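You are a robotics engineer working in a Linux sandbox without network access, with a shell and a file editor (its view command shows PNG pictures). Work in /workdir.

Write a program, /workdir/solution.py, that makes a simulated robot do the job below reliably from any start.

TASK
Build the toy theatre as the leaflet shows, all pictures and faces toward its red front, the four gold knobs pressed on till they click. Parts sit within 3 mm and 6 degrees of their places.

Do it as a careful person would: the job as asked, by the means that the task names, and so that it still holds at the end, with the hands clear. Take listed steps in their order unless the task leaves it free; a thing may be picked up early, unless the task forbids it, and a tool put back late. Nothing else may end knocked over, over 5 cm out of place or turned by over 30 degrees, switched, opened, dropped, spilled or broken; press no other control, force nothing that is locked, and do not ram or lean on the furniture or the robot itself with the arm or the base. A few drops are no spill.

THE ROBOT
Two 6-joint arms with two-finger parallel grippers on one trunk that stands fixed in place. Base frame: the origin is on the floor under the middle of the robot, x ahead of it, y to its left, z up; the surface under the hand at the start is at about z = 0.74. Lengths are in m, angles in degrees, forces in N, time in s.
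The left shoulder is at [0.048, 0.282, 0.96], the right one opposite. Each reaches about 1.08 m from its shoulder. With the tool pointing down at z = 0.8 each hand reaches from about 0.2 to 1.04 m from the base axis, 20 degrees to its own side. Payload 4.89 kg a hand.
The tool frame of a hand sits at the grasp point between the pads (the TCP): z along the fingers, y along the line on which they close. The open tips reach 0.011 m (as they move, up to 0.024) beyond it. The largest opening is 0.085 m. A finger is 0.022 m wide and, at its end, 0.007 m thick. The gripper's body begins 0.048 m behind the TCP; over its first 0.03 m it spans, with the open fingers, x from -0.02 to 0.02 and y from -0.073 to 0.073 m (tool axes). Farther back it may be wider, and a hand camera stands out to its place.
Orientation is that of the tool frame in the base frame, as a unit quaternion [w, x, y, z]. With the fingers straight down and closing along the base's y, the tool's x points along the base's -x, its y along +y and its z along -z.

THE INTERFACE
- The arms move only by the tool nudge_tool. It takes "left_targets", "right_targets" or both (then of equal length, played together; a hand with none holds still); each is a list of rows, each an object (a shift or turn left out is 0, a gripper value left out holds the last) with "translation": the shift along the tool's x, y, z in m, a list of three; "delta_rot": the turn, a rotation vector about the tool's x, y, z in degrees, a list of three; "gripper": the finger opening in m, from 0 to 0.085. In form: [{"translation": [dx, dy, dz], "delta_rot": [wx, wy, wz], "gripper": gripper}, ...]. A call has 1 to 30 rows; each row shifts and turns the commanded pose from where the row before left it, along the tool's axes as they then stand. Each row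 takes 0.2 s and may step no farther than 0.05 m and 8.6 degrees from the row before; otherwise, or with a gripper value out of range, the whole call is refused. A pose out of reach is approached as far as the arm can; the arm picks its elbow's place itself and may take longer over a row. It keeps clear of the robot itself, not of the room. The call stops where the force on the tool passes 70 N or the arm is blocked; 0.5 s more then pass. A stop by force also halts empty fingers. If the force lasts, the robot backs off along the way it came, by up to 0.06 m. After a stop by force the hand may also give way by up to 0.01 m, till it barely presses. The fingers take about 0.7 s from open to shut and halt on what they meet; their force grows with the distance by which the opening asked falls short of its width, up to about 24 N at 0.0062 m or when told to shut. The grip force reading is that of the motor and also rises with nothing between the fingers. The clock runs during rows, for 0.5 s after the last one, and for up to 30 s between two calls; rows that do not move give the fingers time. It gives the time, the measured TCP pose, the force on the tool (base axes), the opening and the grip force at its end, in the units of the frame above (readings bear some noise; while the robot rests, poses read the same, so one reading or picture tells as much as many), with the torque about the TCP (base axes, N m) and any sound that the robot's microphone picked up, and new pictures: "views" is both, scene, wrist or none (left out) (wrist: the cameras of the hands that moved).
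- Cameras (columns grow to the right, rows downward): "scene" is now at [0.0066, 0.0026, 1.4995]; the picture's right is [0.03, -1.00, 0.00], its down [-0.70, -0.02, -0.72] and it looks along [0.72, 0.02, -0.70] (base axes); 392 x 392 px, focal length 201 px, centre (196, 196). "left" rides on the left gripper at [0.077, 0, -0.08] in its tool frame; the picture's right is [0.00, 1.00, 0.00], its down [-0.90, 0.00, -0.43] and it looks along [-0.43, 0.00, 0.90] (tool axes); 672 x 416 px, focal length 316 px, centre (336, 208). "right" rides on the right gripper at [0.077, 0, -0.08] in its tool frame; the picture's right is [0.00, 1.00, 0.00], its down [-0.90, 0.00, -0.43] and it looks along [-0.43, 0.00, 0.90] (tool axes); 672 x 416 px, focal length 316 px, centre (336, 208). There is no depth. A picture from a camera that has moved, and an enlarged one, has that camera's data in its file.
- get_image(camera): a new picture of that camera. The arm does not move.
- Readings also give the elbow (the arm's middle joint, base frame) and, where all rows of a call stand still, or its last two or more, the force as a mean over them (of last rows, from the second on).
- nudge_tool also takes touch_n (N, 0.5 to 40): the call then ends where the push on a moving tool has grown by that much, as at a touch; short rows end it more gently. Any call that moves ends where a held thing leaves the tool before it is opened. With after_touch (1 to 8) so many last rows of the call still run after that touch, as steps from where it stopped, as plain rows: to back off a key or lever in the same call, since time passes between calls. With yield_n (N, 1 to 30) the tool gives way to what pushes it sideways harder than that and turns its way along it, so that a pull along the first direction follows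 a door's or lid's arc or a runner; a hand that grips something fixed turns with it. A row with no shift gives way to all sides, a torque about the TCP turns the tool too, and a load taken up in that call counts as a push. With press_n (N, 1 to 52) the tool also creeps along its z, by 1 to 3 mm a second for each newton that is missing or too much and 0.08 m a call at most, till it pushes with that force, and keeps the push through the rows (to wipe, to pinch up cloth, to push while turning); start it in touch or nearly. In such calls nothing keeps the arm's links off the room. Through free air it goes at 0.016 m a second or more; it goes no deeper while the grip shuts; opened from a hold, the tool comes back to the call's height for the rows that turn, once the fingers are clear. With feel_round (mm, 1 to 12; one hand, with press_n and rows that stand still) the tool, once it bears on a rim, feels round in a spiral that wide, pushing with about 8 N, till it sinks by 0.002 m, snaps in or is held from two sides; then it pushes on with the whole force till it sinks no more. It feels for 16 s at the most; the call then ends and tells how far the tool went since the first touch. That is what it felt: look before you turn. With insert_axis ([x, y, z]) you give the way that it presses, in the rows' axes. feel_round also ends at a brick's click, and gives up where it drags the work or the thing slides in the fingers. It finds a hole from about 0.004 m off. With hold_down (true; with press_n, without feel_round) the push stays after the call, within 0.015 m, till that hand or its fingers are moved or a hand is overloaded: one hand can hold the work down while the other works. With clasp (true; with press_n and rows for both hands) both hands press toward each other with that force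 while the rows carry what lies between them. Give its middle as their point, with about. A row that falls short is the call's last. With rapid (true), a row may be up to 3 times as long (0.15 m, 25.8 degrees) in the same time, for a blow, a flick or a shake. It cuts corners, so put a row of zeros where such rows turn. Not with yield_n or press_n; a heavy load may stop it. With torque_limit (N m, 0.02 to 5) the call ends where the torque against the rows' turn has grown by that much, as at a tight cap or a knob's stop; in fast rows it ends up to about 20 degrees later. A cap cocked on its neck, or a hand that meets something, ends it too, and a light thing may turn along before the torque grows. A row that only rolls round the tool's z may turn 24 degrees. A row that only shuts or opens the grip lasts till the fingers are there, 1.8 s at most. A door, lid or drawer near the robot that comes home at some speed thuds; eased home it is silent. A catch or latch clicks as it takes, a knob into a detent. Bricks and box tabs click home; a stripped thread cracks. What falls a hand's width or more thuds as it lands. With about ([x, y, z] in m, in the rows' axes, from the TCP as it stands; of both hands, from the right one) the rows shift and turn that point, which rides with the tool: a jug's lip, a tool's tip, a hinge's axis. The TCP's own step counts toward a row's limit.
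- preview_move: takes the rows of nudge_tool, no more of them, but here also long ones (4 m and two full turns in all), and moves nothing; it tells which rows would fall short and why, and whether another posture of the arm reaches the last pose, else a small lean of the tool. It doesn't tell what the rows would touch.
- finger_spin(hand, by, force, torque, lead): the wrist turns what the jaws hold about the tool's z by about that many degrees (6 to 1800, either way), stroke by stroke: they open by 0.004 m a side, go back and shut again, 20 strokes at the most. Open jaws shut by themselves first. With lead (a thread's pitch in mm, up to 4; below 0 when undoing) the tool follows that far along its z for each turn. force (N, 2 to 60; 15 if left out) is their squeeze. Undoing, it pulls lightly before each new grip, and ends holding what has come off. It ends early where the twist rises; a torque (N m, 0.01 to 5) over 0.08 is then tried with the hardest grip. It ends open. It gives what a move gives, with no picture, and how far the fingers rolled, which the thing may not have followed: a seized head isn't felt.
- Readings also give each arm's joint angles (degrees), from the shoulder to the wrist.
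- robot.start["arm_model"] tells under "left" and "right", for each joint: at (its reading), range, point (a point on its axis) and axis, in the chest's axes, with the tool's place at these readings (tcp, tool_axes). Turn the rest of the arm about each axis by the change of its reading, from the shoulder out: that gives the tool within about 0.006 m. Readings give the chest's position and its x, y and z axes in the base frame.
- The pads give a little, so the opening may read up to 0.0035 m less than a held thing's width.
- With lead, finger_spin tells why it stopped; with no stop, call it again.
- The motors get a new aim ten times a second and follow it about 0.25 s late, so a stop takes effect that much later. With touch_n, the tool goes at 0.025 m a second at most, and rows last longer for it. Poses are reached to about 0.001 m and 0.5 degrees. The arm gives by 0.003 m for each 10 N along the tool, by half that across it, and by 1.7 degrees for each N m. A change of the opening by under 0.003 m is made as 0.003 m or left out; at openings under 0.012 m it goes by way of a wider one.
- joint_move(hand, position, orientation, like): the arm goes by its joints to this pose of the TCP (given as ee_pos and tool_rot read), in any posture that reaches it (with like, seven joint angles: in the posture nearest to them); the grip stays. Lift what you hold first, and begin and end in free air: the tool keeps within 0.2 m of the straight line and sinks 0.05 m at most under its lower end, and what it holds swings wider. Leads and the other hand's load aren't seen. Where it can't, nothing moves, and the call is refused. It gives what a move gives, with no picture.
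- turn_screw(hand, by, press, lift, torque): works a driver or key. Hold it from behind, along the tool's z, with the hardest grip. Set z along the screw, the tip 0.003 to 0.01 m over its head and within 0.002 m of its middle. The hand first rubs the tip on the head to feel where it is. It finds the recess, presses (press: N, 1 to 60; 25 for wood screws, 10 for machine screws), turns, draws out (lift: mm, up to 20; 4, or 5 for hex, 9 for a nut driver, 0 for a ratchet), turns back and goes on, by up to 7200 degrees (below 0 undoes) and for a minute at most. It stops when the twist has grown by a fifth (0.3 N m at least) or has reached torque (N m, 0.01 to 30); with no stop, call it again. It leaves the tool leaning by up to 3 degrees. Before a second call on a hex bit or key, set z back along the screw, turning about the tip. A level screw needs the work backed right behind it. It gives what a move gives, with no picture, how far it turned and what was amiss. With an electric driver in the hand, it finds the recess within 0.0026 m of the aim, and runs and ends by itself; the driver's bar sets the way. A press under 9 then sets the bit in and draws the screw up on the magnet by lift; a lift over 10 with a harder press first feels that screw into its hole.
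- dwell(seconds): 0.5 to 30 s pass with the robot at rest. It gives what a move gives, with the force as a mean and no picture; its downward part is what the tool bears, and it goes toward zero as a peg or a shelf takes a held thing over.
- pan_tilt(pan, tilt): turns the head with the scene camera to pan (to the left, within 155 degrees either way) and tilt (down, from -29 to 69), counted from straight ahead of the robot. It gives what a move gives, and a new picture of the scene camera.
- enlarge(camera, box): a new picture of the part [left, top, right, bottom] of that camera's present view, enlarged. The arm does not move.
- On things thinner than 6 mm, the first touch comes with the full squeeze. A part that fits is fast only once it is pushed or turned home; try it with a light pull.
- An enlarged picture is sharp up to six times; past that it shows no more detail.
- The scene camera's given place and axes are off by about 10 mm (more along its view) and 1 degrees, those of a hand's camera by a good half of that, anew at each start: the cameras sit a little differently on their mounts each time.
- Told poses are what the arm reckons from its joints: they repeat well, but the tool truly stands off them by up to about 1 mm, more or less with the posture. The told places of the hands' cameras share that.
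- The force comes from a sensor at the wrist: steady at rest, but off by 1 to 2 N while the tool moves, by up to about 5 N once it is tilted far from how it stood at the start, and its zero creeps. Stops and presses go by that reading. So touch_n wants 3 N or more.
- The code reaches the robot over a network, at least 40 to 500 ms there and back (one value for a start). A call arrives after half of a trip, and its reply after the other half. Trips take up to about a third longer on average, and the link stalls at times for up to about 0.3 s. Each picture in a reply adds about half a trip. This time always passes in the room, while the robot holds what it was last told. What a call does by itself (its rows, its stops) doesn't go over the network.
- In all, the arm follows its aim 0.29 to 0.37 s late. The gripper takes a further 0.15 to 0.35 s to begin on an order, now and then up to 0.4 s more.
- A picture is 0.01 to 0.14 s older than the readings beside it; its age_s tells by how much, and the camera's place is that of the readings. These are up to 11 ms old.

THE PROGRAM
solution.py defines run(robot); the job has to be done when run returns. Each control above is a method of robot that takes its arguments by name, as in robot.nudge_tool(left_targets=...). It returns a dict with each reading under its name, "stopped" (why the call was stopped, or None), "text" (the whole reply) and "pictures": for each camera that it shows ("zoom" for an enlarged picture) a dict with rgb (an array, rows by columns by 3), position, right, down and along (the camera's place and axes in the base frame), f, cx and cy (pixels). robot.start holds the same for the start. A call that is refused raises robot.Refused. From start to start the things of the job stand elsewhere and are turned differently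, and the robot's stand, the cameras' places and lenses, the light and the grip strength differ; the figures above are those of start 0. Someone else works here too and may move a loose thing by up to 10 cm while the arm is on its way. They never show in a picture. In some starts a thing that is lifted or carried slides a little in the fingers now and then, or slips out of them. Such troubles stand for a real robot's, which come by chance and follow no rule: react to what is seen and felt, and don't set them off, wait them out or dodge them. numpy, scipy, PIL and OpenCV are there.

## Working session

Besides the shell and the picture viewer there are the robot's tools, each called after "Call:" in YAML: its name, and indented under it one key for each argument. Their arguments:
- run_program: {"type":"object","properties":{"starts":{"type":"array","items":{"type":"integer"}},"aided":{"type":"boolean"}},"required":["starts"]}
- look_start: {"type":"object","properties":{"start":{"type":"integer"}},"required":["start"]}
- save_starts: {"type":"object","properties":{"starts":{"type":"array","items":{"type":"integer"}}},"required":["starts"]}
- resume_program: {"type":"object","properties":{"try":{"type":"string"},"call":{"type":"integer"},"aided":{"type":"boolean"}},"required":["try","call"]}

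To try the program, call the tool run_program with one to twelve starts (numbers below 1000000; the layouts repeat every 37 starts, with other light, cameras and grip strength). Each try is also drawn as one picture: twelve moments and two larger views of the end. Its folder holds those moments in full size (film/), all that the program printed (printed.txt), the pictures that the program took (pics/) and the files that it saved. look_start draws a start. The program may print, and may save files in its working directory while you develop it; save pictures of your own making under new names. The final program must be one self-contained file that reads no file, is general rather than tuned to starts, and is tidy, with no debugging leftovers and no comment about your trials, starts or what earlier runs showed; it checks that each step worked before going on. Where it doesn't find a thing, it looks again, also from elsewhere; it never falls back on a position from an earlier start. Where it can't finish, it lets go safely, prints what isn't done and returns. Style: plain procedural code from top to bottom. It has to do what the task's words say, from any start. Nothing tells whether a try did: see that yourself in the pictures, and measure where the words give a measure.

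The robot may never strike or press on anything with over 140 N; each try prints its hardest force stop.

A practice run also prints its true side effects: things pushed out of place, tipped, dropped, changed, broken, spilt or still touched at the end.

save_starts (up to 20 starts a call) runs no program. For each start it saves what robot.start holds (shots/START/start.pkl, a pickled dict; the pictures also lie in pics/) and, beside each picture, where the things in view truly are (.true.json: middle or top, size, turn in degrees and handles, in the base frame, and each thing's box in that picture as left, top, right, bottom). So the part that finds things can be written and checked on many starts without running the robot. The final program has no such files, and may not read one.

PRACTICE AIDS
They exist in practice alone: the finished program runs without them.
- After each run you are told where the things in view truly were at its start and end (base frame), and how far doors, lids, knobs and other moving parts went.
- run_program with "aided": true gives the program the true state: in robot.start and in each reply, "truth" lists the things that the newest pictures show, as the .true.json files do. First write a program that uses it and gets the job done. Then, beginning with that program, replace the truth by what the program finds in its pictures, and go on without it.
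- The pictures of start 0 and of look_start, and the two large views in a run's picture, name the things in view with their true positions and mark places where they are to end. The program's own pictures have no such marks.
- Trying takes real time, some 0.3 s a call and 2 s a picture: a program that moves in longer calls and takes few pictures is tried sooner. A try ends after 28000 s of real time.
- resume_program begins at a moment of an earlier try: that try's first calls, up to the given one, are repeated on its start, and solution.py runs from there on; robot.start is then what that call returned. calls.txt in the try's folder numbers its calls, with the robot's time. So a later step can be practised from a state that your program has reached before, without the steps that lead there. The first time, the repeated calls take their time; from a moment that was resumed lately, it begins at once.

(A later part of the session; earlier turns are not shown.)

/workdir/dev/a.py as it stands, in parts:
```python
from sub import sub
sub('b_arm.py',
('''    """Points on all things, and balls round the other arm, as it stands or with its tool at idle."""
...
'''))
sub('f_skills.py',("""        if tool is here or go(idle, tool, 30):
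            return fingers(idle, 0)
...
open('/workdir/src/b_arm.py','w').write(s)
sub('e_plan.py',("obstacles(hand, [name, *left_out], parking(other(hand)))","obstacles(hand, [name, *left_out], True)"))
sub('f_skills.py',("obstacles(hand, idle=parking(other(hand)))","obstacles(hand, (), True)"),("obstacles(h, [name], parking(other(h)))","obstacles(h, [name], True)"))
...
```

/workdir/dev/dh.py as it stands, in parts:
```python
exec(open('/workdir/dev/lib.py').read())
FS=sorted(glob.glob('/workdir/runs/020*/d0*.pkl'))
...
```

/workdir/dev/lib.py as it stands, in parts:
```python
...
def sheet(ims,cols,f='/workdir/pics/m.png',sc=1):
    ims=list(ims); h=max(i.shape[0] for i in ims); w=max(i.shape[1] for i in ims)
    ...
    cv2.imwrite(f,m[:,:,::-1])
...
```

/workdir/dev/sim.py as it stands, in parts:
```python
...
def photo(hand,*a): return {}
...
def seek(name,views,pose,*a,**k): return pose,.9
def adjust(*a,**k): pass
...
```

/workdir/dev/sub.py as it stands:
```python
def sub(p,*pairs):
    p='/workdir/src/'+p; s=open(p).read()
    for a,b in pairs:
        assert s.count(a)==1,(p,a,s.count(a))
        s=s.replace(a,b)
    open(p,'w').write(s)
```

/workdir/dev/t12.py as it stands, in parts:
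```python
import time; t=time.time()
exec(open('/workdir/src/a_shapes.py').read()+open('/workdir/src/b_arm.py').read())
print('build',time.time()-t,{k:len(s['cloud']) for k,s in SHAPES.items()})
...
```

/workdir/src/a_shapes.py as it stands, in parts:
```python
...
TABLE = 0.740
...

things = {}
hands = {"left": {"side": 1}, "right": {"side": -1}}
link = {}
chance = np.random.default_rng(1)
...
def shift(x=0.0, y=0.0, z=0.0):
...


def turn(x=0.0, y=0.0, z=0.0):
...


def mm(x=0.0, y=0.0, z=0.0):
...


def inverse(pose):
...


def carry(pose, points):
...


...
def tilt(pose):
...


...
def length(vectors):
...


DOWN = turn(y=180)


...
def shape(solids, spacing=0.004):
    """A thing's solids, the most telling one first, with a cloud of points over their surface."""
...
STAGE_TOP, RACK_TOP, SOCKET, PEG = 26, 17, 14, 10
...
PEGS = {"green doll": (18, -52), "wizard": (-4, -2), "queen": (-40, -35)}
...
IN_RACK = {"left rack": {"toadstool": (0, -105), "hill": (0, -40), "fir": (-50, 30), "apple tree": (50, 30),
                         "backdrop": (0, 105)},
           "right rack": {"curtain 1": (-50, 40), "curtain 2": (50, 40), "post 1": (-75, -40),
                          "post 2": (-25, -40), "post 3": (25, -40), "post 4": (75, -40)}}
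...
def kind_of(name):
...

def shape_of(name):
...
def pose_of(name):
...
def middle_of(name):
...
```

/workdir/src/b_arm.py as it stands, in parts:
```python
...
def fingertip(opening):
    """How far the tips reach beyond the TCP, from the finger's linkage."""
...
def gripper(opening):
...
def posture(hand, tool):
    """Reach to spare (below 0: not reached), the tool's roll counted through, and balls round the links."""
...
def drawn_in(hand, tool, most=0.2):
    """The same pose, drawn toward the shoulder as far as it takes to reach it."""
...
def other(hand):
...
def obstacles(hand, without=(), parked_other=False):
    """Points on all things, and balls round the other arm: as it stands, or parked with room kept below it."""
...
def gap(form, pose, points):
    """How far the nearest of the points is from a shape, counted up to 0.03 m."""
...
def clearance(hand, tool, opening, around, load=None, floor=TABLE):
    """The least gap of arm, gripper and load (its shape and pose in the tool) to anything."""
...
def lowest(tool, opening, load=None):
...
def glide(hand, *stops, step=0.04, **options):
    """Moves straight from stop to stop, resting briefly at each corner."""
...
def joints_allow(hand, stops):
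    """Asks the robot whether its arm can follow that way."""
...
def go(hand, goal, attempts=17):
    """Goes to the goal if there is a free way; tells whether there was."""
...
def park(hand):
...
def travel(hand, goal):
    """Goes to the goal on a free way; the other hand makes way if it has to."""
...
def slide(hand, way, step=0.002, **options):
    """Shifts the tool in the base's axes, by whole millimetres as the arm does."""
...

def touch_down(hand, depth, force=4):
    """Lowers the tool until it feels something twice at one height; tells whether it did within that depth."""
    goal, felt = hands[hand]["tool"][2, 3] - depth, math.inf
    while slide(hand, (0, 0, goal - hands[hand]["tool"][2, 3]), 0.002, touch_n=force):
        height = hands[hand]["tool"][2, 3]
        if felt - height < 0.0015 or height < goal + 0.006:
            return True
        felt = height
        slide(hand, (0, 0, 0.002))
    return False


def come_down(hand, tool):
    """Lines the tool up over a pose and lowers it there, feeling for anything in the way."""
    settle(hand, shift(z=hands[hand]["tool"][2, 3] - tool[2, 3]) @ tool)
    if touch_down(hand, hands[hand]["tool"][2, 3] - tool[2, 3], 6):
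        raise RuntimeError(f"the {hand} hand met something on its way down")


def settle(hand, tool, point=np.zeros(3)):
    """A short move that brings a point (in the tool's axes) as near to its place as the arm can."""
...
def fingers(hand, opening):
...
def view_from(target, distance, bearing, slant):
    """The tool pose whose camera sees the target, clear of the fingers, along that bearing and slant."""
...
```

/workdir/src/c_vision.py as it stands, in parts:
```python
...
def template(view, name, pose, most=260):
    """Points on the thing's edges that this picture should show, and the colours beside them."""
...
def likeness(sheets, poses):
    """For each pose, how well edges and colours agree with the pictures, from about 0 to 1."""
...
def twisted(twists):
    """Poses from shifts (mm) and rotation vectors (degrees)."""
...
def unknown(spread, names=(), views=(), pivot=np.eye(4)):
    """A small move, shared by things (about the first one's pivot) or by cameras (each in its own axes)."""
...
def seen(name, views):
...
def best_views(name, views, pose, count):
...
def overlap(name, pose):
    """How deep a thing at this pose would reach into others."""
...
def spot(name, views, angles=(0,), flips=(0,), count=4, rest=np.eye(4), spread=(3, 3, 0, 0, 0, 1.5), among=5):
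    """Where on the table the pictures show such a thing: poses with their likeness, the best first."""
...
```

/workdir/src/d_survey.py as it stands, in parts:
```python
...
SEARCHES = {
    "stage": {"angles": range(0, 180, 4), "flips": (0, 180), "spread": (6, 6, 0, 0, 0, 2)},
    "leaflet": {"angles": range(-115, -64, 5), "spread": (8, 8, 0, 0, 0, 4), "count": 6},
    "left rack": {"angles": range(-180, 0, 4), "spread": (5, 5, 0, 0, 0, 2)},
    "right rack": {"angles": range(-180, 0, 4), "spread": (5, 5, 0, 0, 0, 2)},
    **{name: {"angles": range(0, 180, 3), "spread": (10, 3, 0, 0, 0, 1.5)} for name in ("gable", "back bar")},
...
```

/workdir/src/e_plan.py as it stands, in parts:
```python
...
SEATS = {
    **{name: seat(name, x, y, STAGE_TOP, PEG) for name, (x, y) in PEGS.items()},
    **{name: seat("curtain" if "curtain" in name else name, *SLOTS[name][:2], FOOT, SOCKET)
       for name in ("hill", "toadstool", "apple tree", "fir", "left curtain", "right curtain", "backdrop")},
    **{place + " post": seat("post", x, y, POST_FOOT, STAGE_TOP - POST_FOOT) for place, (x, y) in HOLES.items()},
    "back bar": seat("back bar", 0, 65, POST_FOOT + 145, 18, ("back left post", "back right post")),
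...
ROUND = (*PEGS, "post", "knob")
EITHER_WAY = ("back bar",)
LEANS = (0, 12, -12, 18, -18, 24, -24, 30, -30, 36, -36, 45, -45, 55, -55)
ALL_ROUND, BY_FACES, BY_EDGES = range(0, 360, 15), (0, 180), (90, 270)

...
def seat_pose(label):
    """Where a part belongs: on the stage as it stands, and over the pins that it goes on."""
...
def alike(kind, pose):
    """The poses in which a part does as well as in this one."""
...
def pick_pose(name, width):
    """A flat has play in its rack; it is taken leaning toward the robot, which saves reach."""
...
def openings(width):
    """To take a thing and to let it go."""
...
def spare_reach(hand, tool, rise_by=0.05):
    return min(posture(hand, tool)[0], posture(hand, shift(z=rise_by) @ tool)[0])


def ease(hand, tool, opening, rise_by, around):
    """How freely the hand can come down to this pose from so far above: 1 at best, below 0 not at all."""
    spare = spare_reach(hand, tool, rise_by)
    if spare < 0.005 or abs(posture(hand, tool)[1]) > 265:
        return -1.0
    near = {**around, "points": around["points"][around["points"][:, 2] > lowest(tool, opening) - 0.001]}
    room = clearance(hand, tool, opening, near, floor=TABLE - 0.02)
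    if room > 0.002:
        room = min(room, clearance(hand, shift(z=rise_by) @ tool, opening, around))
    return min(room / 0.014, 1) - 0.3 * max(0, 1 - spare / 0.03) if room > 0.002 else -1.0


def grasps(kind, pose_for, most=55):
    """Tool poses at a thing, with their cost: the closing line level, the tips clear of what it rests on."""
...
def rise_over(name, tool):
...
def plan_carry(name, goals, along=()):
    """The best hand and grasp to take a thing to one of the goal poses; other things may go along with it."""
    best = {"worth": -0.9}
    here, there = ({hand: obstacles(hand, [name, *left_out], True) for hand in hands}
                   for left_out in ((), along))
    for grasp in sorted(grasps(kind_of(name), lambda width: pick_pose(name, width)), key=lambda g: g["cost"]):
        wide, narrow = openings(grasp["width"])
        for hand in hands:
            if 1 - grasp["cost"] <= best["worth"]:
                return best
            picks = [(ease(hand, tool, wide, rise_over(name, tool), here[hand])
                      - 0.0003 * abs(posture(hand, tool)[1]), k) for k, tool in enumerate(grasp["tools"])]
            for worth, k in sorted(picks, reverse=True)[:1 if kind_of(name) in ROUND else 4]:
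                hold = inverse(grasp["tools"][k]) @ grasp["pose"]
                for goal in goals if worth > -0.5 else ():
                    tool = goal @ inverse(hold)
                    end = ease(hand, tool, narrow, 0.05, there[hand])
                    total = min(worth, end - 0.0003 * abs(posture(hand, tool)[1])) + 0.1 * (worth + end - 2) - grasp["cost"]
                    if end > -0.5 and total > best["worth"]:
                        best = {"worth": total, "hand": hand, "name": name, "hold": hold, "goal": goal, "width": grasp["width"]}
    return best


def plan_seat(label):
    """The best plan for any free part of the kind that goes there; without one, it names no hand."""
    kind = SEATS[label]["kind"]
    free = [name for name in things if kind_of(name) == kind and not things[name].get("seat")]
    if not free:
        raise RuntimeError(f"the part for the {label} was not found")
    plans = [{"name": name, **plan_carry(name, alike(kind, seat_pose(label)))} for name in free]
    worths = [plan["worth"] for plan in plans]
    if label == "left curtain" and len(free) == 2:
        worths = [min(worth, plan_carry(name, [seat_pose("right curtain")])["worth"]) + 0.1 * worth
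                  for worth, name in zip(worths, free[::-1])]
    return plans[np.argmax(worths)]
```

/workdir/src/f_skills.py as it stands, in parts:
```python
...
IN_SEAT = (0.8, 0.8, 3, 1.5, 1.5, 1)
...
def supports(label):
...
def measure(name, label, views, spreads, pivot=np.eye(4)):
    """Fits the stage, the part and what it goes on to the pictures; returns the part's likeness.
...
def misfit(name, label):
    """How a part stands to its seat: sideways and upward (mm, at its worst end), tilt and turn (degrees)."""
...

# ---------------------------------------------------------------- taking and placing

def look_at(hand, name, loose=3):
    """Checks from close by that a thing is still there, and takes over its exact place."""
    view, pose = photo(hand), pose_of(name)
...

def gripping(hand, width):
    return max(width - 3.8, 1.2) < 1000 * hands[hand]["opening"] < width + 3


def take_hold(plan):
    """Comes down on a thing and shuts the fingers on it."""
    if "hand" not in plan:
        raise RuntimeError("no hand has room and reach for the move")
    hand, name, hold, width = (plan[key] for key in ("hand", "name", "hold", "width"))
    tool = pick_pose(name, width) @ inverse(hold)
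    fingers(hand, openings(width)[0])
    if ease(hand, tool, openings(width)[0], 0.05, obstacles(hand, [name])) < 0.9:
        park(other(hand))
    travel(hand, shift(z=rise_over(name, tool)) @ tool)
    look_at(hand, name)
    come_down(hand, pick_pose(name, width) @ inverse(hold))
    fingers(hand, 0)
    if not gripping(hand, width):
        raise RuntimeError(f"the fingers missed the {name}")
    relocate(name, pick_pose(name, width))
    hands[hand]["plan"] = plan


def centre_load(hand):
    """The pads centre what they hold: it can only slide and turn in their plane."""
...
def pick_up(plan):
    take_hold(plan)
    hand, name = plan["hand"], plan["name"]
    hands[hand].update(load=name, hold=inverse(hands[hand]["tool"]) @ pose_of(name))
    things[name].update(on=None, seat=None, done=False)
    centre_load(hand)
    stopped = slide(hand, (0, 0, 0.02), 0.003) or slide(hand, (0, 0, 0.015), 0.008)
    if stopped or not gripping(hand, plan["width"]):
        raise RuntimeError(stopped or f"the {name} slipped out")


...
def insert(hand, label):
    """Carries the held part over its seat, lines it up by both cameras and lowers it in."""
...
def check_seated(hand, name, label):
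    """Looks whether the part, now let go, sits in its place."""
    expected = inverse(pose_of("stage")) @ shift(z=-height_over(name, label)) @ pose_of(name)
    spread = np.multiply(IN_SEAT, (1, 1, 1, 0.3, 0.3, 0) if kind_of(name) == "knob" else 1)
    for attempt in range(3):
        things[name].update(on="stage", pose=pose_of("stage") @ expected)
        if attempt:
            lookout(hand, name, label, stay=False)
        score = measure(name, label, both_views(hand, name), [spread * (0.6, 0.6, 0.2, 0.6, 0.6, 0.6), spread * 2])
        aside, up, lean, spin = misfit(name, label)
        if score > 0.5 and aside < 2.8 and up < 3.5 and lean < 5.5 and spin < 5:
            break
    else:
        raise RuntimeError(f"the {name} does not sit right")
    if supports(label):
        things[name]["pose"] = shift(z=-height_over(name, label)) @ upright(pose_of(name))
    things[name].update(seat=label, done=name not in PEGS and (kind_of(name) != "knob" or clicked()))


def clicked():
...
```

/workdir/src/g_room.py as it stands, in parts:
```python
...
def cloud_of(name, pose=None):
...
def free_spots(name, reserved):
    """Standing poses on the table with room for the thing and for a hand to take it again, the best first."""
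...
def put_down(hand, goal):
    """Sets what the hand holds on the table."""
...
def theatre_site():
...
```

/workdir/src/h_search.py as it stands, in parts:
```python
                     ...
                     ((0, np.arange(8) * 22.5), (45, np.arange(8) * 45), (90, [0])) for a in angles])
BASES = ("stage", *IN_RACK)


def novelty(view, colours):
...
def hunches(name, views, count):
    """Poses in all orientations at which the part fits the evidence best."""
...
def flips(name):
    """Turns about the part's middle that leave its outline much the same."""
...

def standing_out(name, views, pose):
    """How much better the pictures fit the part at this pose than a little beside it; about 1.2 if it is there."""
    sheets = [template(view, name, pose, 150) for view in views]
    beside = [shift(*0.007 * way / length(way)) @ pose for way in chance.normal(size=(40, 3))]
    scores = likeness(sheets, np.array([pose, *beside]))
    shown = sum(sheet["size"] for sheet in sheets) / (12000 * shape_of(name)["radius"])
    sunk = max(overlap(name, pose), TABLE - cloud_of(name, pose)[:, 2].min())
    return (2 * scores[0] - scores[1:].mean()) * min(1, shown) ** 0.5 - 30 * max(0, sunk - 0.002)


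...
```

View /workdir/pics/m.png

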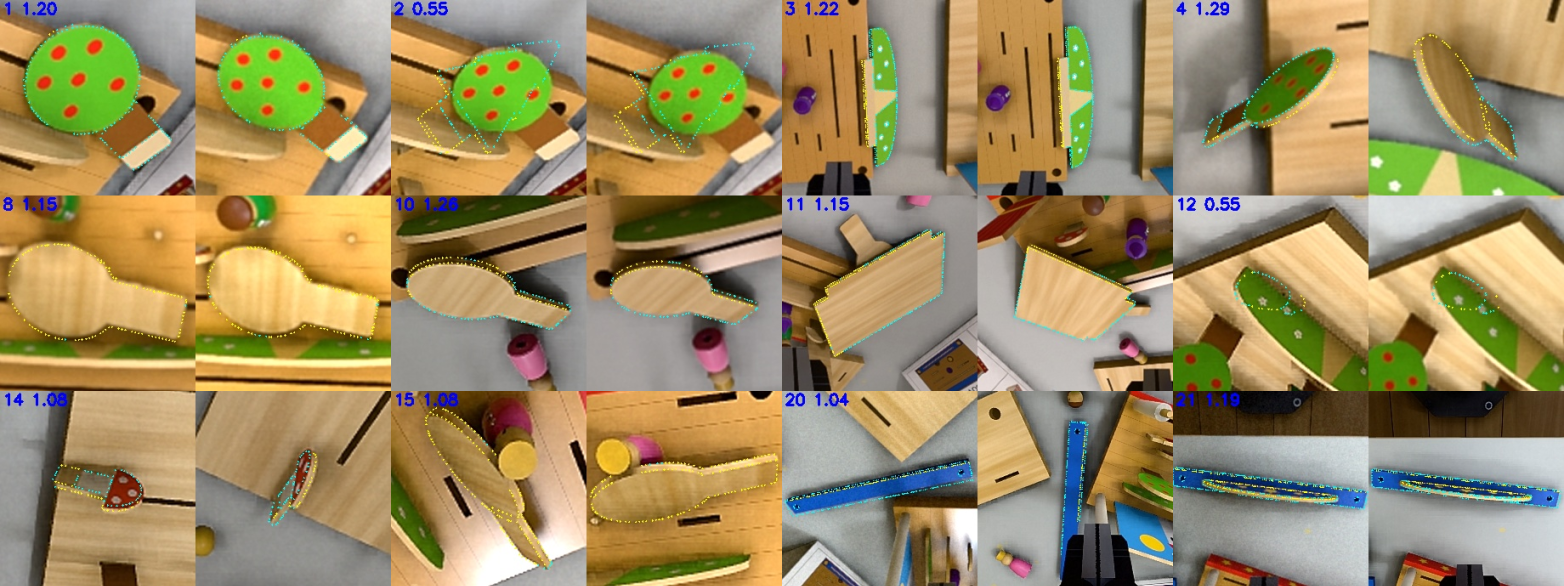

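```bash
cd /workdir/dev; cp -r ../src ../src_022; python3 - <<'E'
from sub import sub
sub('b_arm.py',
('''def touch_down(hand, depth, force=4):
    """Lowers the tool until it feels something twice at one height; tells whether it did within that depth."""
    goal, felt = hands[hand]["tool"][2, 3] - depth, math.inf
    while slide(hand, (0, 0, goal - hands[hand]["tool"][2, 3]), 0.002, touch_n=force):
        height = hands[hand]["tool"][2, 3]
        if felt - height < 0.0015 or height < goal + 0.006:
            return True
        felt = height
        slide(hand, (0, 0, 0.002))
    return False
''','''def touch_down(hand, depth, force=4, up=UP):
    """Lowers the tool until it feels something twice at one height; tells whether it did within that depth."""
    goal, felt = hands[hand]["tool"][2, 3] - depth, math.inf
    while slide(hand, up * (goal - hands[hand]["tool"][2, 3]), 0.002, touch_n=force):
        height = hands[hand]["tool"][2, 3]
        if felt - height < 0.0015 or height < goal + 0.006:
            return True
        felt = height
        slide(hand, up * 0.002)
    return False


def way_up(tool):
    """The steepest way up on which a thing between the fingers stays between them, per metre of height."""
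    way = UP - tool[:3, 1] * tool[2, 1] * (abs(tool[2, 1]) > 0.1)
    return way / way[2]


def above(tool, height):
    return shift(*way_up(tool) * height) @ tool
'''),
('''    settle(hand, shift(z=hands[hand]["tool"][2, 3] - tool[2, 3]) @ tool)
    if touch_down(hand, hands[hand]["tool"][2, 3] - tool[2, 3], 6):''',
'''    settle(hand, above(tool, hands[hand]["tool"][2, 3] - tool[2, 3]))
    if touch_down(hand, hands[hand]["tool"][2, 3] - tool[2, 3], 6, way_up(tool)):'''))
sub('a_shapes.py',("DOWN = turn(y=180)\n","UP, DOWN = np.array([0, 0, 1.0]), turn(y=180)\n"),
("things = {}\n","things = {}\nlost = {}\n"))
sub('e_plan.py',
('EITHER_WAY = ("back bar",)\n','EITHER_WAY = ("back bar",)\nSTANDS = (*PEGS, "knob", "gable", "back bar")\n'),
('''    if spare < 0.005 or abs(posture(hand, tool)[1]) > 265:''','''    if spare < 0.005 or abs(posture(hand, tool)[1]) > 265 or lowest(tool, opening) < TABLE + 0.0005:'''),
("posture(hand, shift(z=rise_by) @ tool)[0])","posture(hand, above(tool, rise_by))[0])"),
("clearance(hand, shift(z=rise_by) @ tool, opening, around))","clearance(hand, above(tool, rise_by), opening, around))"),
('''best = {"worth": total, "hand": hand, "name": name, "hold": hold, "goal": goal, "width": grasp["width"]}''',
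'''best = {"worth": total, "hand": hand, "name": name, "hold": hold, "reach": inverse(hold),
                                "goal": goal, "width": grasp["width"], "wide": wide, "firm": True}'''),
('''    free = [name for name in things if kind_of(name) == kind and not things[name].get("seat")]
    if not free:
        raise RuntimeError(f"the part for the {label} was not found")
''','''    free = free_parts(label)
'''),
('''def plan_seat(label):''','''def free_parts(label):
    free = [name for name in things if kind_of(name) == SEATS[label]["kind"] and not things[name].get("seat")]
    if not free:
        raise RuntimeError(f"the part for the {label} was not found")
    return free


def plan_seat(label):'''))
sub('f_skills.py',
('''    hand, name, hold, width = (plan[key] for key in ("hand", "name", "hold", "width"))
    tool = pick_pose(name, width) @ inverse(hold)
    fingers(hand, openings(width)[0])
    if ease(hand, tool, openings(width)[0], 0.05, obstacles(hand, [name])) < 0.9:
        park(other(hand))
    travel(hand, shift(z=rise_over(name, tool)) @ tool)
    look_at(hand, name)
    come_down(hand, pick_pose(name, width) @ inverse(hold))
    fingers(hand, 0)
    if not gripping(hand, width):
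        raise RuntimeError(f"the fingers missed the {name}")
''','''    hand, name, width, wide = (plan[key] for key in ("hand", "name", "width", "wide"))
    link["part"], tool = name, pick_pose(name, width) @ plan["reach"]
    fingers(hand, wide)
    if ease(hand, tool, wide, 0.05, obstacles(hand, [name])) < 0.9:
        park(other(hand))
    travel(hand, above(tool, rise_over(name, tool)))
    look_at(hand, name)
    come_down(hand, above(pick_pose(name, width) @ plan["reach"], 0.004 * plan.get("shallow", 0)))
    if plan.get("shallow"):
        growth = (fingertip(width / 1000) - fingertip(wide)) * -tool[2, 2]
        slide(hand, way_up(tool) * -(0.007 + growth), 0.001, touch_n=4)
        slide(hand, way_up(tool) * (0.0012 + growth))
    fingers(hand, 0)
    if not gripping(hand, width) and not (things[name].get("fallen") and gripping(hand, width, 14)):
        raise RuntimeError(f"the fingers missed the {name}")
'''),
('''def gripping(hand, width):
    return max(width - 3.8, 1.2) < 1000 * hands[hand]["opening"] < width + 3''',
'''def gripping(hand, width, slack=3):
    return max(width - 0.8 - slack, 1.2) < 1000 * hands[hand]["opening"] < width + slack'''),
('''    things[name].update(on=None, seat=None, done=False)
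    centre_load(hand)
    stopped = slide(hand, (0, 0, 0.02), 0.003) or slide(hand, (0, 0, 0.015), 0.008)
    if stopped or not gripping(hand, plan["width"]):
        raise RuntimeError(stopped or f"the {name} slipped out")
''','''    things[name] = {"pose": pose_of(name)}
    centre_load(hand)
    stopped = slide(hand, (0, 0, 0.02), 0.003) or slide(hand, (0, 0, 0.015), 0.008)
    if not plan["firm"]:
        plan["width"] = max(1000 * hands[hand]["opening"] + 1, 4)
    if stopped or not gripping(hand, plan["width"]):
        raise RuntimeError(stopped or f"the {name} slipped out")
'''),
('''    things[name].update(seat=label, done=name not in PEGS and (kind_of(name) != "knob" or clicked()))
''','''    things[name].update(seat=label, done=name not in PEGS and (kind_of(name) != "knob" or clicked()))
'''))
p='/workdir/src/h_search.py'; s=open(p).read()
i=s.index('def standing_out')
s=s[:i]+'''def sockets(name):
    """The places that are free for a part, in its rack or in the theatre: what it is on there, its seat, its pose."""
    kind = kind_of(name)
    places = [(rack, None, pose_of(rack) @ mm(*slot, 6)) for rack in IN_RACK if rack in things
              for part, slot in IN_RACK[rack].items() if kind_of(part) == kind]
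    places += [("stage", label, seat_pose(label)) for label, place in SEATS.items()
               if place["kind"] == kind and all(supports(label))]
    return [place for place in places
            if all(n == name or length((pose_of(n) - place[2])[:3, 3]) > 0.005 for n in things)]


def socket_at(name, pose, most_up):
    return next((place for place in sockets(name) if tilt(pose) < 9 and length((pose - place[2])[:2, 3]) < 0.004
                 and -0.003 < (pose - place[2])[2, 3] < most_up), None)


def standing_out(name, views, pose):
    """How much better the pictures fit the part at this pose than a little beside it; about 1.2 if it is there."""
    sheets = [template(view, name, pose, 150) for view in views]
    beside = [shift(*0.007 * way / length(way)) @ pose for way in chance.normal(size=(40, 3))]
    scores = likeness(sheets, np.array([pose, *beside]))
    shown = sum(sheet["size"] for sheet in sheets) / (8000 * shape_of(name)["radius"])
    sunk = 0 if socket_at(name, pose, 0.02) else max(overlap(name, pose), TABLE - cloud_of(name, pose)[:, 2].min())
    return (2 * scores[0] - scores[1:].mean()) * min(1, shown) ** 0.5 - 30 * max(0, sunk - 0.002)


def freedoms(name):
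    """Shifts by 1 mm, and the turns about a part's middle that move its ends as far."""
    arms = shape_of(name)["corners"] - shape_of(name)["middle"]
    turns = [0.06 / length(np.cross(arms, axis)).max() for axis in np.eye(3)]
    return np.array([1, 1, 1, *turns[:2], turns[2] * (kind_of(name) not in ROUND)])


def fit_freely(name, views, pose, sizes=(3, 1.2)):
    """The likeliest pose near this one, in all six freedoms, and its worth."""
    views = best_views(name, views, pose, 6)
    for size in sizes:
        pose = seek(name, views, pose, freedoms(name) * size, shift(*shape_of(name)["middle"]))[0]
    return pose, standing_out(name, views, pose)


def search(name, views):
    """Where the pictures show the part, and how well."""
    fits = [fit_freely(name, views, pose) for pose in hunches(name, views, 8)]
    fits += [fit_freely(name, views, pose, (1, 0.5)) for *_, pose in sockets(name)]
    if name in SEARCHES:
        fits += [fit_freely(name, views, pose, (1.2,)) for pose, _ in spot(name, views, **SEARCHES[name])[:2]]
    for count, turns in ((4, flips(name)), (3, [np.eye(4)] * 2)):
        fits = sorted(fits, key=lambda fit: -fit[1])[:count]
        fits += [fit_freely(name, views, pose @ flip) for pose, _ in fits for flip in turns]
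    return max(fits, key=lambda fit: fit[1])


def close_views(target, size):
    """Pictures of a place from up to three sides for each hand."""
    views = []
    for hand, state in hands.items():
        ways = np.array([(0, 12), (70, 35), (-70, 35), (150, 30), (0, 40), (-150, 30)]) + chance.normal(0, (15, 3), (6, 2))
        tools = [drawn_in(hand, view_from(target, 0.34, bearing * state["side"], slant)) for bearing, slant in ways]
        views += itertools.islice((photo(hand, target, size) for tool in tools if go(hand, tool)), 3)
        park(hand)
    return views


def at_rest(name, views, pose):
    """The pose, squared up and set on what is just under it, if the pictures bear that out."""
    middle, views = carry(pose, shape_of(name)["middle"]), best_views(name, views, pose, 6)
    axes = UP[None] if kind_of(name) in ROUND else np.eye(3)
    axis = pose[:3, :3] @ axes[np.abs(axes @ pose[2, :3]).argmax()]
    square = shift(*middle) @ turn(*np.degrees(np.cross(axis * np.sign(axis[2]), UP))) @ shift(*-middle) @ pose
    for option in (square, pose):
        drops = cloud_of(name, option)[:, 2].min() - LEVELS
        option = shift(z=-drops[np.abs(drops).argmin()]) @ option
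        if length(cloud_of(name, option) - cloud_of(name, pose)).max() < 0.006:
            option = seek(name, views, option, (1, 1, 0, 0, 0, 0.5), inverse(option) @ shift(*middle))[0]
            if standing_out(name, views, option) > standing_out(name, views, pose) - 0.13:
                return option
    return pose


def enter(name, views, pose):
    """Enters a part that was found: in its rack, in its seat, standing, or fallen."""
    things[name] = {"pose": pose}
    adjust(views, [name], [unknown(freedoms(name) * 1.5, [name], pivot=shift(*shape_of(name)["middle"])),
                           *[unknown((0.5, 0.5, 0.5, 0.1, 0.1, 0.1), views=[view]) for view in views]], (4, 3))
    if name in EITHER_WAY and pose[2, 2] < 0:
        things[name]["pose"] = pose_of(name) @ flips(name)[2]
    base, label, _ = socket_at(name, pose_of(name), 0.003) or (None, None, None)
    if label:
        measure(name, label, best_views(name, views, pose, 3), [IN_SEAT])
    if base and (not label or sits_right(name, label)):
        return things[name].update(on=base, seat=label, done=name not in PEGS and kind_of(name) != "knob")
    pose = at_rest(name, views, pose_of(name))
    fallen = kind_of(name) not in STANDS or tilt(pose) > 1
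    if fallen and kind_of(name) in ROUND:
        pose = pose @ turn(z=math.degrees(math.atan2(pose[2, 1], pose[2, 0])))
    things[name] = {"pose": pose, "fallen": fallen}


def lose(name):
    lost[name] = middle_of(name)
    del things[name]


def look_for(name, views):
    """Looks for a part in the pictures, then from close by where it seems to be or was last; tells whether it was found."""
    aims, close = [], []
    for attempt in range(5):
        pose, worth = search(name, views)
        middle = carry(pose, shape_of(name)["middle"])
        if worth > 0.8 and aims and length(aims[-1] - middle) < 0.04:
            enter(name, close, pose)
            return True
        if worth > 0.8 or worth > 0.6 and all(length(aim - middle) > 0.04 for aim in aims):
            aims.append(middle)
            close = close_views(middle, 0.16 + 2 * shape_of(name)["radius"])
        else:
            aims.append(np.array([*lost.get(name, middle_of("stage"))[:2] + chance.normal(0, 0.04 * attempt, 2), TABLE + 0.02]))
            close = close_views(aims[-1], 1.0)
        views = views + close
    return False
'''
s=s.replace('BASES = ("stage", *IN_RACK)\n','BASES = ("stage", *IN_RACK)\nLEVELS = TABLE + np.array([0, RACK_TOP, STAGE_TOP]) / 1000\n')
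open(p,'w').write(s)
sub('f_skills.py',('''        aside, up, lean, spin = misfit(name, label)
        if score > 0.5 and aside < 2.8 and up < 3.5 and lean < 5.5 and spin < 5:
''','''        if score > 0.5 and sits_right(name, label):
'''),
('''

# ---------------------------------------------------------------- taking and placing
''','''

def sits_right(name, label):
    return np.less(misfit(name, label), (2.8, 3.5, 5.5, 5)).all()


# ---------------------------------------------------------------- taking and placing
'''))
E
cat > /workdir/src/i_rescue.py <<'E'
# ---------------------------------------------------------------- taking up a part that fell

FACES, EDGES, HEIGHT = np.eye(4), turn(z=90), turn(x=90)
STAND_OFF = 0.12


def pinches(width, across, xs, zs):
    return [(width, mm(x, 0, z) @ across) for x in xs for z in zs]


PINCHES = {
    **{name: pinches(24, FACES, [0], (9, 14)) + pinches(20.5, FACES, [0], [41]) for name in PEGS},
    "knob": pinches(18, FACES, [0], (8, 12)),
    "post": pinches(14, FACES, [0], (20, 45, 75, 105, 128)),
    "toadstool": pinches(4, FACES, [0], (8, 26, 42)) + pinches(18, EDGES, [0], (3, 8, 20)) + pinches(38, EDGES, [0], [38]),
    "hill": pinches(4, FACES, (-78, -40, 0, 40, 78), [28]) + pinches(4, FACES, (-45, 0, 45), (12, 40))
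    + pinches(50.5, HEIGHT, (-48, 48), [25]) + pinches(53.5, HEIGHT, (-25, 0, 25), [27]),
    "fir": pinches(4, FACES, [0], (12, 38, 65, 88)) + pinches(26, EDGES, [0], (7, 12)) + pinches(56, EDGES, [0], [27])
    + pinches(43, EDGES, [0], [56]),
    "apple tree": pinches(4, FACES, [0], (12, 35, 92)) + pinches(4, FACES, (-15, 15), [73])
    + pinches(26, EDGES, [0], (12, 26)) + pinches(56, EDGES, [0], [73]),
    "curtain": pinches(4, FACES, (-7, 7), (15, 50, 85, 117)) + pinches(40, EDGES, [0], (30, 55, 85, 115)),
    "backdrop": pinches(4, FACES, (-82, 82), (28, 70, 110)) + pinches(4, FACES, (-40, 0, 40), (13, 110)),
    "back bar": pinches(22, FACES, (-95, -50, 0, 50, 95), [5]) + pinches(10, HEIGHT, (-95, -50, 50, 95), [5]),
    "gable": pinches(22, FACES, (-103, 103), [5]) + pinches(10, HEIGHT, (-103, 103), [5])
    + pinches(4, FACES, (-40, 0, 40), [34]),
}


def pinch_tools(width, pinch):
    """Tool poses at a pinch, the closing line along it or so many degrees more level, the tips clear of the tops below."""
    slope = math.degrees(math.asin(np.clip(pinch[2, 1], -1, 1)))
    frame = shift(*pinch[:3, 3]) @ turn(z=math.degrees(math.atan2(-pinch[0, 1], pinch[1, 1])))
    for off, spin, lean in itertools.product({round(min(a, abs(slope))) for a in (0, 15, 30)}, BY_FACES, LEANS):
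        tool = frame @ turn(x=slope - off * np.sign(slope)) @ turn(z=spin) @ turn(y=lean) @ DOWN
        tool = tool @ shift(z=0.007 + width / 2000 * math.sin(math.radians(off)) - fingertip(width / 1000))
        for lift in set(np.maximum(LEVELS + 0.001 - lowest(tool, width / 1000), 0)) if tool[2, 2] < -0.45 else ():
            yield above(tool, lift * -tool[2, 2] ** 0 * -1), off * np.sign(slope), frame


def loose_takes(name):
    """The ways in which a hand can take a fallen part, the best first."""
    form, pose, takes = shape_of(name), pose_of(name), []
    around = {hand: obstacles(hand, [name], True) for hand in hands}
    for width, pinch in PINCHES[kind_of(name)]:
        pinch, wide = pose @ pinch, max(width + 12, 26) / 1000
        for tool, off, frame in pinch_tools(width, pinch):
            contacts = carry(inverse(tool) @ pinch, np.outer((-1, 1), (0, width / 2000, 0)))
            bite = min(fingertip(width / 1000) - contacts[:, 2].max(), 0.009 - np.abs(contacts[:, 0]).max())
            aligned = frame @ turn(x=-off * (width < 12)) @ inverse(frame) @ pose
            if (bite < 0.0003 or gap(gripper(width / 1000), tool, cloud_of(name, aligned)) < -0.002
                    or min(gap(gripper(wide), above(tool, up), cloud_of(name)) for up in (0, 0.015, 0.03)) < 0.002):
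                continue
            cost = (abs(off) / 70 + 0.3 * (tilt(tool @ DOWN) / 45) ** 2 + 0.25 * max(0, 1 - bite / 0.005)
                    + 1.5 * length(pinch[:3, 3] - middle_of(name)))
            for hand in hands:
                worth = ease(hand, tool, wide, rise_over(name, tool), around[hand])
                if worth > -0.5 and min(ease(hand, tool, width / 1000, up, around[hand]) for up in (0.02, 0.045)) > -0.5:
                    takes.append({"worth": worth - cost - 0.0003 * abs(posture(hand, tool)[1]) - tried(hand, tool),
                                  "hand": hand, "name": name, "reach": inverse(pose) @ tool, "hold": inverse(tool) @ aligned,
                                  "width": width, "wide": wide, "firm": bite > 0.004 and abs(off) < 8,
                                  "shallow": np.abs(lowest(tool, width / 1000) - LEVELS).min() < 0.0012 and bite < 0.004})
    return sorted(takes, key=lambda take: -take["worth"])


def best_move(takes, goals):
    """The take that serves one of the goal poses best; without one, it names no hand."""
    best = {"worth": -1.5}
    around = {hand: obstacles(hand, [take["name"] for take in takes], True) for hand in hands}
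    for take, goal in itertools.product(takes, goals):
        hand, tool = take["hand"], goal @ inverse(take["hold"])
        cost = 0.3 * (tilt(tool @ DOWN) / 45) ** 2
        if tool[2, 2] < -0.53 and take["worth"] - cost > best["worth"]:
            end = ease(hand, tool, openings(take["width"])[1], 0.05, around[hand])
            worth = take["worth"] - cost - 0.6 * (1 - end) - 0.0003 * abs(posture(hand, tool)[1])
            if end > -0.5 and worth > best["worth"]:
                best = {**take, "worth": worth, "goal": goal}
    return best


def seat_holds(hand, label):
    """The holds with which that hand can seat a part, with their worth."""
    kind, around, holds = SEATS[label]["kind"], obstacles(hand, free_parts(label), True), []
    for grasp in grasps(kind, lambda width: seat_pose(label), 36):
        ends = [ease(hand, tool, openings(grasp["width"])[1], 0.05, around) for tool in grasp["tools"]]
        for tool, end in zip(grasp["tools"], [max(ends)] * len(ends) if kind in ROUND + EITHER_WAY else ends):
            if end > -0.5:
                holds.append({"worth": end - grasp["cost"], "hold": inverse(tool) @ grasp["pose"], "hand": hand,
                              "width": grasp["width"], "wide": openings(grasp["width"])[0] - 0.008, "firm": True})
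    return holds


def finger_cloud(take):
    """Points on the giving hand, open to let go, in the part's axes."""
    opening = openings(take["width"])[1]
    return carry(inverse(take["hold"]), shape(gripper(opening)["solids"], 0.006)["cloud"])


def room_beside(giving, hold):
    return min(gap(gripper(hold["wide"]), inverse(hold["hold"]) @ shift(z=-back), giving) for back in (0, 0.025, 0.05))


def meetings(take, hold):
    """Poses for the part, high over the table, at which both hands reach it at ease, the best first."""
    poses = twisted(np.hstack([chance.uniform((420, -150, 1000), (720, 150, 1080), (6000, 3)),
                               Rotation.random(6000, random_state=chance).as_rotvec(degrees=True)]))
    tools = [poses @ inverse(plan["hold"]) for plan in (take, hold)]
    around = {"points": obstacles(take["hand"], [take["name"]])["points"], "arm": np.array([(0, 0, 0, 0.0)])}
    found = []
    for k in np.flatnonzero(np.maximum(tools[0][:, 2, 2], tools[1][:, 2, 2]) < -0.25):
        stands = [(plan["hand"], tool[k] @ shift(z=-back)) for back in (0, STAND_OFF)
                  for plan, tool in zip((take, hold), tools)]
        spares, rolls, balls = zip(*[posture(*stand) for stand in stands])
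        if min(spares) > 0.02 and max(np.abs(rolls)) < 200:
            room = (length(balls[0][:9, None, :3] - balls[1][:9, :3]) - balls[0][:9, 3:] - balls[1][:9, 3]).min()
            leans = sum((tilt(tool @ DOWN) / 90) ** 2 for _, tool in stands[:2])
            found.append((min(room / 0.25, 1) + min(min(spares) / 0.1, 1) - leans - max(np.abs(rolls)) / 400, k, stands))
    return [poses[k] for _, k, stands in sorted(found, key=lambda f: -f[0])[:6]
            if all(clearance(*stand, 0.04, around) > 0.025 for stand in stands)]


def handovers(take, holds):
    """Holds for the other hand that keep clear of the giving one, each with a pose to meet at."""
    giving = finger_cloud(take)
    rooms = [(room_beside(giving, hold), hold) for hold in holds]
    for room, hold in sorted(rooms, key=lambda r: -min(r[0] / 0.025, 1) - r[1]["worth"])[:4]:
        if room > 0.005:
            yield from ((hold, pose) for pose in meetings(take, hold)[:2])


def measure_in_hand(giver):
    """Finds out by both cameras how the part sits in the giving hand."""
    name, views = hands[giver]["load"], [photo(hand) for hand in hands]
    pivot = inverse(hands[giver]["hold"]) @ shift(z=fingertip(hands[giver]["opening"]) - 0.004)
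    fits = [seek(name, views, pose_of(name), np.array([1, 0.5, 1, 2, 2, 1]) * size, pivot) for size in (1, 3, 6)]
    things[name]["pose"], score = max(fits, key=lambda fit: standing_out(name, views, fit[0]))
    adjust(views, [name], [unknown((2, 2, 2, 3, 3, 3), [name], pivot=pivot),
                           unknown((0.8, 0.8, 0.8, 0.15, 0.15, 0.15), views=[v for v in views if v["hand"] == giver])], (4, 3))
    if seen(name, views) < 0.45:
        raise RuntimeError(f"the {name} is not seen in the hand")
    hands[giver]["hold"] = inverse(hands[giver]["tool"]) @ pose_of(name)


def hand_over(giver, label):
    """Passes the part to the other hand, which takes it as its seat needs."""
    taker, name = other(giver), hands[giver]["load"]
    holds = seat_holds(taker, label)

    def taking(back=0.0):
        return pose_of(name) @ inverse(hold["hold"]) @ shift(z=-back)

    for hold, meeting in handovers({**hands[giver]["plan"], "hold": hands[giver]["hold"]}, holds):
        park(taker)
        fingers(taker, hold["wide"])
        if (go(giver, meeting @ inverse(hands[giver]["hold"]), 60) and go(taker, taking(STAND_OFF), 60)
                and joints_allow(taker, [taking()])):
            break
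    else:
        raise RuntimeError(f"the hands find no way to pass the {name}")
    for back in (0.045, 0.0):
        measure_in_hand(giver)
        if room_beside(finger_cloud({**hands[giver]["plan"], "hold": hands[giver]["hold"]}), hold) < 0.003:
            raise RuntimeError(f"the {name} has slid too far to be passed")
        settle(taker, taking(back + 0.04 * (back == 0)))
    if glide(taker, taking(), step=0.004, touch_n=5):
        glide(taker, hands[taker]["tool"] @ shift(z=-0.05), step=0.01)
        raise RuntimeError(f"the {taker} hand met something on its way to the {name}")
    fingers(taker, 0)
    if not gripping(taker, hold["width"]):
        fingers(taker, hold["wide"])
        glide(taker, taking(STAND_OFF), step=0.01)
        raise RuntimeError(f"the fingers missed the {name}")
    hands[giver]["load"] = None
    hands[taker].update(load=name, plan={**hold, "name": name}, hold=inverse(hands[taker]["tool"]) @ pose_of(name))
    centre_load(taker)
    fingers(giver, openings(hands[giver]["plan"]["width"])[1])
    glide(giver, hands[giver]["tool"] @ shift(z=-STAND_OFF), step=0.01)
    park(giver)


def lying_spots(name):
    """Poses in which the part lies on a free piece of the table; a round one has its top toward the robot."""
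    kind = kind_of(name)
    rests = [turn(y=side * 90) if kind in ROUND else turn(x=side * (78 if kind == "gable" else 90)) for side in (1, -1)]
    spots = [spot for rest in rests for spot in free_spots(name, theatre_site(), rest, 6)]
    return [spot for spot in spots if kind not in ROUND or spot[0, 2] < -0.5] or spots


def stand_or_lay(name, takes, may_lay=True):
    """Stands a fallen part up on the table or lays it down where it is easier to take; tells whether it did."""
    plan = {}
    if kind_of(name) in STANDS:
        plan = best_move(takes, [pose for spot in free_spots(name, theatre_site(), count=5) for pose in turned(name, spot)])
    if "hand" not in plan and may_lay:
        plan = best_move(takes, lying_spots(name))
    if "hand" in plan:
        pick_up(plan)
        put_down(plan["hand"], plan["goal"])
    return "hand" in plan


def take_up(name, label):
    """Takes a fallen part to seat it or to pass it on; if neither will do, it is put in a better place."""
    takes = loose_takes(name)
    if stand_or_lay(name, takes, may_lay=False):
        return
    direct = best_move([take for take in takes if take["firm"]], alike(kind_of(name), seat_pose(label)))
    if direct["worth"] > 0.2:
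        return pick_up(direct)
    holds = {hand: seat_holds(hand, label) for hand in hands}
    takes_to_pass = [take for take in takes if holds[other(take["hand"])] and kind_of(name) != "knob"]
    for take in takes_to_pass[:40]:
        if next(handovers(take, holds[other(take["hand"])]), None):
            return pick_up({**take, "firm": False})
    if "hand" in direct:
        return pick_up(direct)
    if not stand_or_lay(name, takes):
        raise RuntimeError(f"no hand can get at the {name} where it lies")
E
python3 - <<'E'
import sys; sys.path.insert(0,'/workdir/dev')
from sub import sub
sub('i_rescue.py',("above(tool, lift * -tool[2, 2] ** 0 * -1)","above(tool, lift)"))
E
```

```text
(no output)
```

```bash
cd /workdir; wc -l src/*; grep -n "^def " src/h_search.py src/i_rescue.py; grep -n "def way_up\|def above\|def sits_right\|def free_parts" src/*.py; cat dev/sim.py
```

```text
   231 src/a_shapes.py
   344 src/b_arm.py
   415 src/c_vision.py
   130 src/d_survey.py
   159 src/e_plan.py
   357 src/f_skills.py
   192 src/g_room.py
   230 src/h_search.py
   218 src/i_rescue.py
    64 src/y_main.py
    90 src/z_debug.py
  2430 total
src/h_search.py:10:def novelty(view, colours):
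src/h_search.py:30:def evidence(name, views):
src/h_search.py:48:def wire_of(form):
src/h_search.py:61:def hunches(name, views, count):
src/h_search.py:98:def apart(name, pose, rival):
src/h_search.py:103:def flips(name):
src/h_search.py:110:def sockets(name):
src/h_search.py:121:def socket_at(name, pose, most_up):
src/h_search.py:126:def standing_out(name, views, pose):
src/h_search.py:136:def freedoms(name):
src/h_search.py:143:def fit_freely(name, views, pose, sizes=(3, 1.2)):
src/h_search.py:151:def search(name, views):
src/h_search.py:163:def close_views(target, size):
src/h_search.py:174:def at_rest(name, views, pose):
src/h_search.py:190:def enter(name, views, pose):
src/h_search.py:209:def lose(name):
src/h_search.py:214:def look_for(name, views):
src/i_rescue.py:7:def pinches(width, across, xs, zs):
src/i_rescue.py:30:def pinch_tools(width, pinch):
src/i_rescue.py:41:def loose_takes(name):
src/i_rescue.py:66:def best_move(takes, goals):
src/i_rescue.py:81:def seat_holds(hand, label):
src/i_rescue.py:93:def finger_cloud(take):
src/i_rescue.py:99:def room_beside(giving, hold):
src/i_rescue.py:103:def meetings(take, hold):
src/i_rescue.py:122:def handovers(take, holds):
src/i_rescue.py:131:def measure_in_hand(giver):
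src/i_rescue.py:144:def hand_over(giver, label):
src/i_rescue.py:181:def lying_spots(name):
src/i_rescue.py:189:def stand_or_lay(name, takes, may_lay=True):
src/i_rescue.py:202:def take_up(name, label):
src/b_arm.py:304:def way_up(tool):
src/b_arm.py:310:def above(tool, height):
src/e_plan.py:143:def free_parts(label):
src/f_skills.py:101:def sits_right(name, label):
"""sim.py first last : kinematic dry run of planning and routing on made-up layouts (negative: the recorded ones)"""
exec(open('/workdir/dev/lib.py').read())
import copy,traceback
LAY=pickle.load(open('/workdir/dev/layouts.pkl','rb'))
class Robot:
    class Refused(Exception): pass
N={'calls':0}; LOG=[]
def send(hand,rows,**o):
    st=hands[hand]; N['calls']+=bool(rows)
    if o.get('touch_n')==5: link['heard']='snap'; st['tool']=shift(z=-.008)@st['tool']; return 'touch'
    for r in rows:
        if 'gripper' in r: st['opening']=r['gripper'] or (st['opening'] if st['load'] else st.pop('pending',0))
        else: st['tool']=st['tool']@shift(*r.get('translation',(0,0,0)))@turn(*r.get('delta_rot',(0,0,0)))
    if posture(hand,st['tool'])[0]<-0.004: LOG.append(f'unreachable {hand}')
    if st['load']: relocate(st['load'],st['tool']@st['hold'])
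def joints_allow(h,s): return True
def look_at(*a): pass
def photo(hand,*a): return {}
def measure(*a,**k): return .9
def doubt(*a): return 1+chance.random()
def framing(*a): return {'grippers':[]}
def seek(name,views,pose,*a,**k): return pose,.9
def adjust(*a,**k): pass
def find_stars(): pass
def look_again(): overview()
def facing(name,view):
    things[name]['looks']=things[name].get('looks',0)+1
    return heading(pose_of('stage'))+(0 if things[name]['looks']>1 else chance.uniform(-180,180))
def touch_down(hand,depth,force=4):
    slide(hand,(0,0,-depth+.007*(force==4))); return force==4
_th=take_hold
def take_hold(plan):
    if 'hand' in plan:
        hands[plan['hand']]['pending']=plan['width']/1000
        if plan['worth']<0: LOG.append(f"({plan['name']} {plan['worth']:.2f})")
    _th(plan)
def print_(*a): LOG.append('!'+N['label']+': '+str(a[-1]))
def make(seed):
    rng=np.random.default_rng(abs(seed)); U=rng.uniform
    S=copy.deepcopy(LAY[-seed-1 if seed<0 else 0]); things.clear(); things.update(S['things']); link.update(S['link'],robot=Robot)
    for h in hands: hands[h].update(S['hands'][h],tool=parking(h),load=None,opening=0.)
    if seed<0: return
    while True:
        T=shift(rng.choice([U(.27,.32),U(.48,.65),U(.58,.65)]),rng.choice([-.58,-.58,-.63,-.68]),TABLE)@turn(z=-90); things.clear()
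        link.update(table=T,walls=[inverse(T)[a]*-1+[0,0,0,f] for a,f in ((0,.02),(1,.72))]); things['other work']={'pose':T}
        def put(n,x,y,a,gap_=.018,tries=60):
            for _ in range(tries):
                p=T@shift(-U(*x)/100,U(*y)/100)@turn(z=U(*a)+180*(n=='gable')*rng.integers(2)); c=cloud_of(n,p)
                if on_table(c[:,:2],.012).all() and nearest(np.concatenate([cloud_of(m) for m in things]),c).min()>gap_ and min(length(p[:2,3]-shoulder(h)[:2]) for h in hands)<1.045:
                    things[n]={'pose':p}
                    for part,(u,v) in IN_RACK.get(n,{}).items(): things[part]={'pose':p@mm(u,v,6),'on':n}
                    return True
        if (put('leaflet',(55,69),(43,47),(-3,10)) and put('stage',(53,64),(22,28),(0,360)) and put('left rack',(85,93),(24,27),(-17,10)) and put('right rack',(26,36),(23,32),(-22,26))
            and put('gable',(55,64) if U()<.8 else (35,70),(5,11),(-13,13)) and put('back bar',(18,38),(4,15),(-20,15))
            and all(put(n,(13,65),(4,50),(0,1)) for n in PEGS) and all(put(f'knob {k}',(74,106),(3,20),(0,1)) for k in (1,2,3,4))): return
def job(seed):
    make(seed); LOG.clear(); N['calls']=0; t=time.time(); N['label']='room'; ok='ok'
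    try:
        persist(make_room)
        for N['label'] in SEATS: persist(work_on,N['label'])
        for h in hands: park(h)
    except RuntimeError: ok='FAIL'
    except Exception: ok='CRASH '+traceback.format_exc()[-250:].replace(chr(10),'')
    out=[]; [out.append(l) for l in LOG if l not in out]
    sys.stdout.write(f"{seed} {ok} x{link['table'][0,3]:.2f} {N['calls']}c {time.time()-t:.0f}s {' '.join(out)}\n"); sys.stdout.flush()
if __name__=='__main__':
    print=print_
    for seed in (range(int(sys.argv[1]),int(sys.argv[2])) if len(sys.argv)==3 else map(int,sys.argv[2:] or sys.argv[1:])): job(seed)
```

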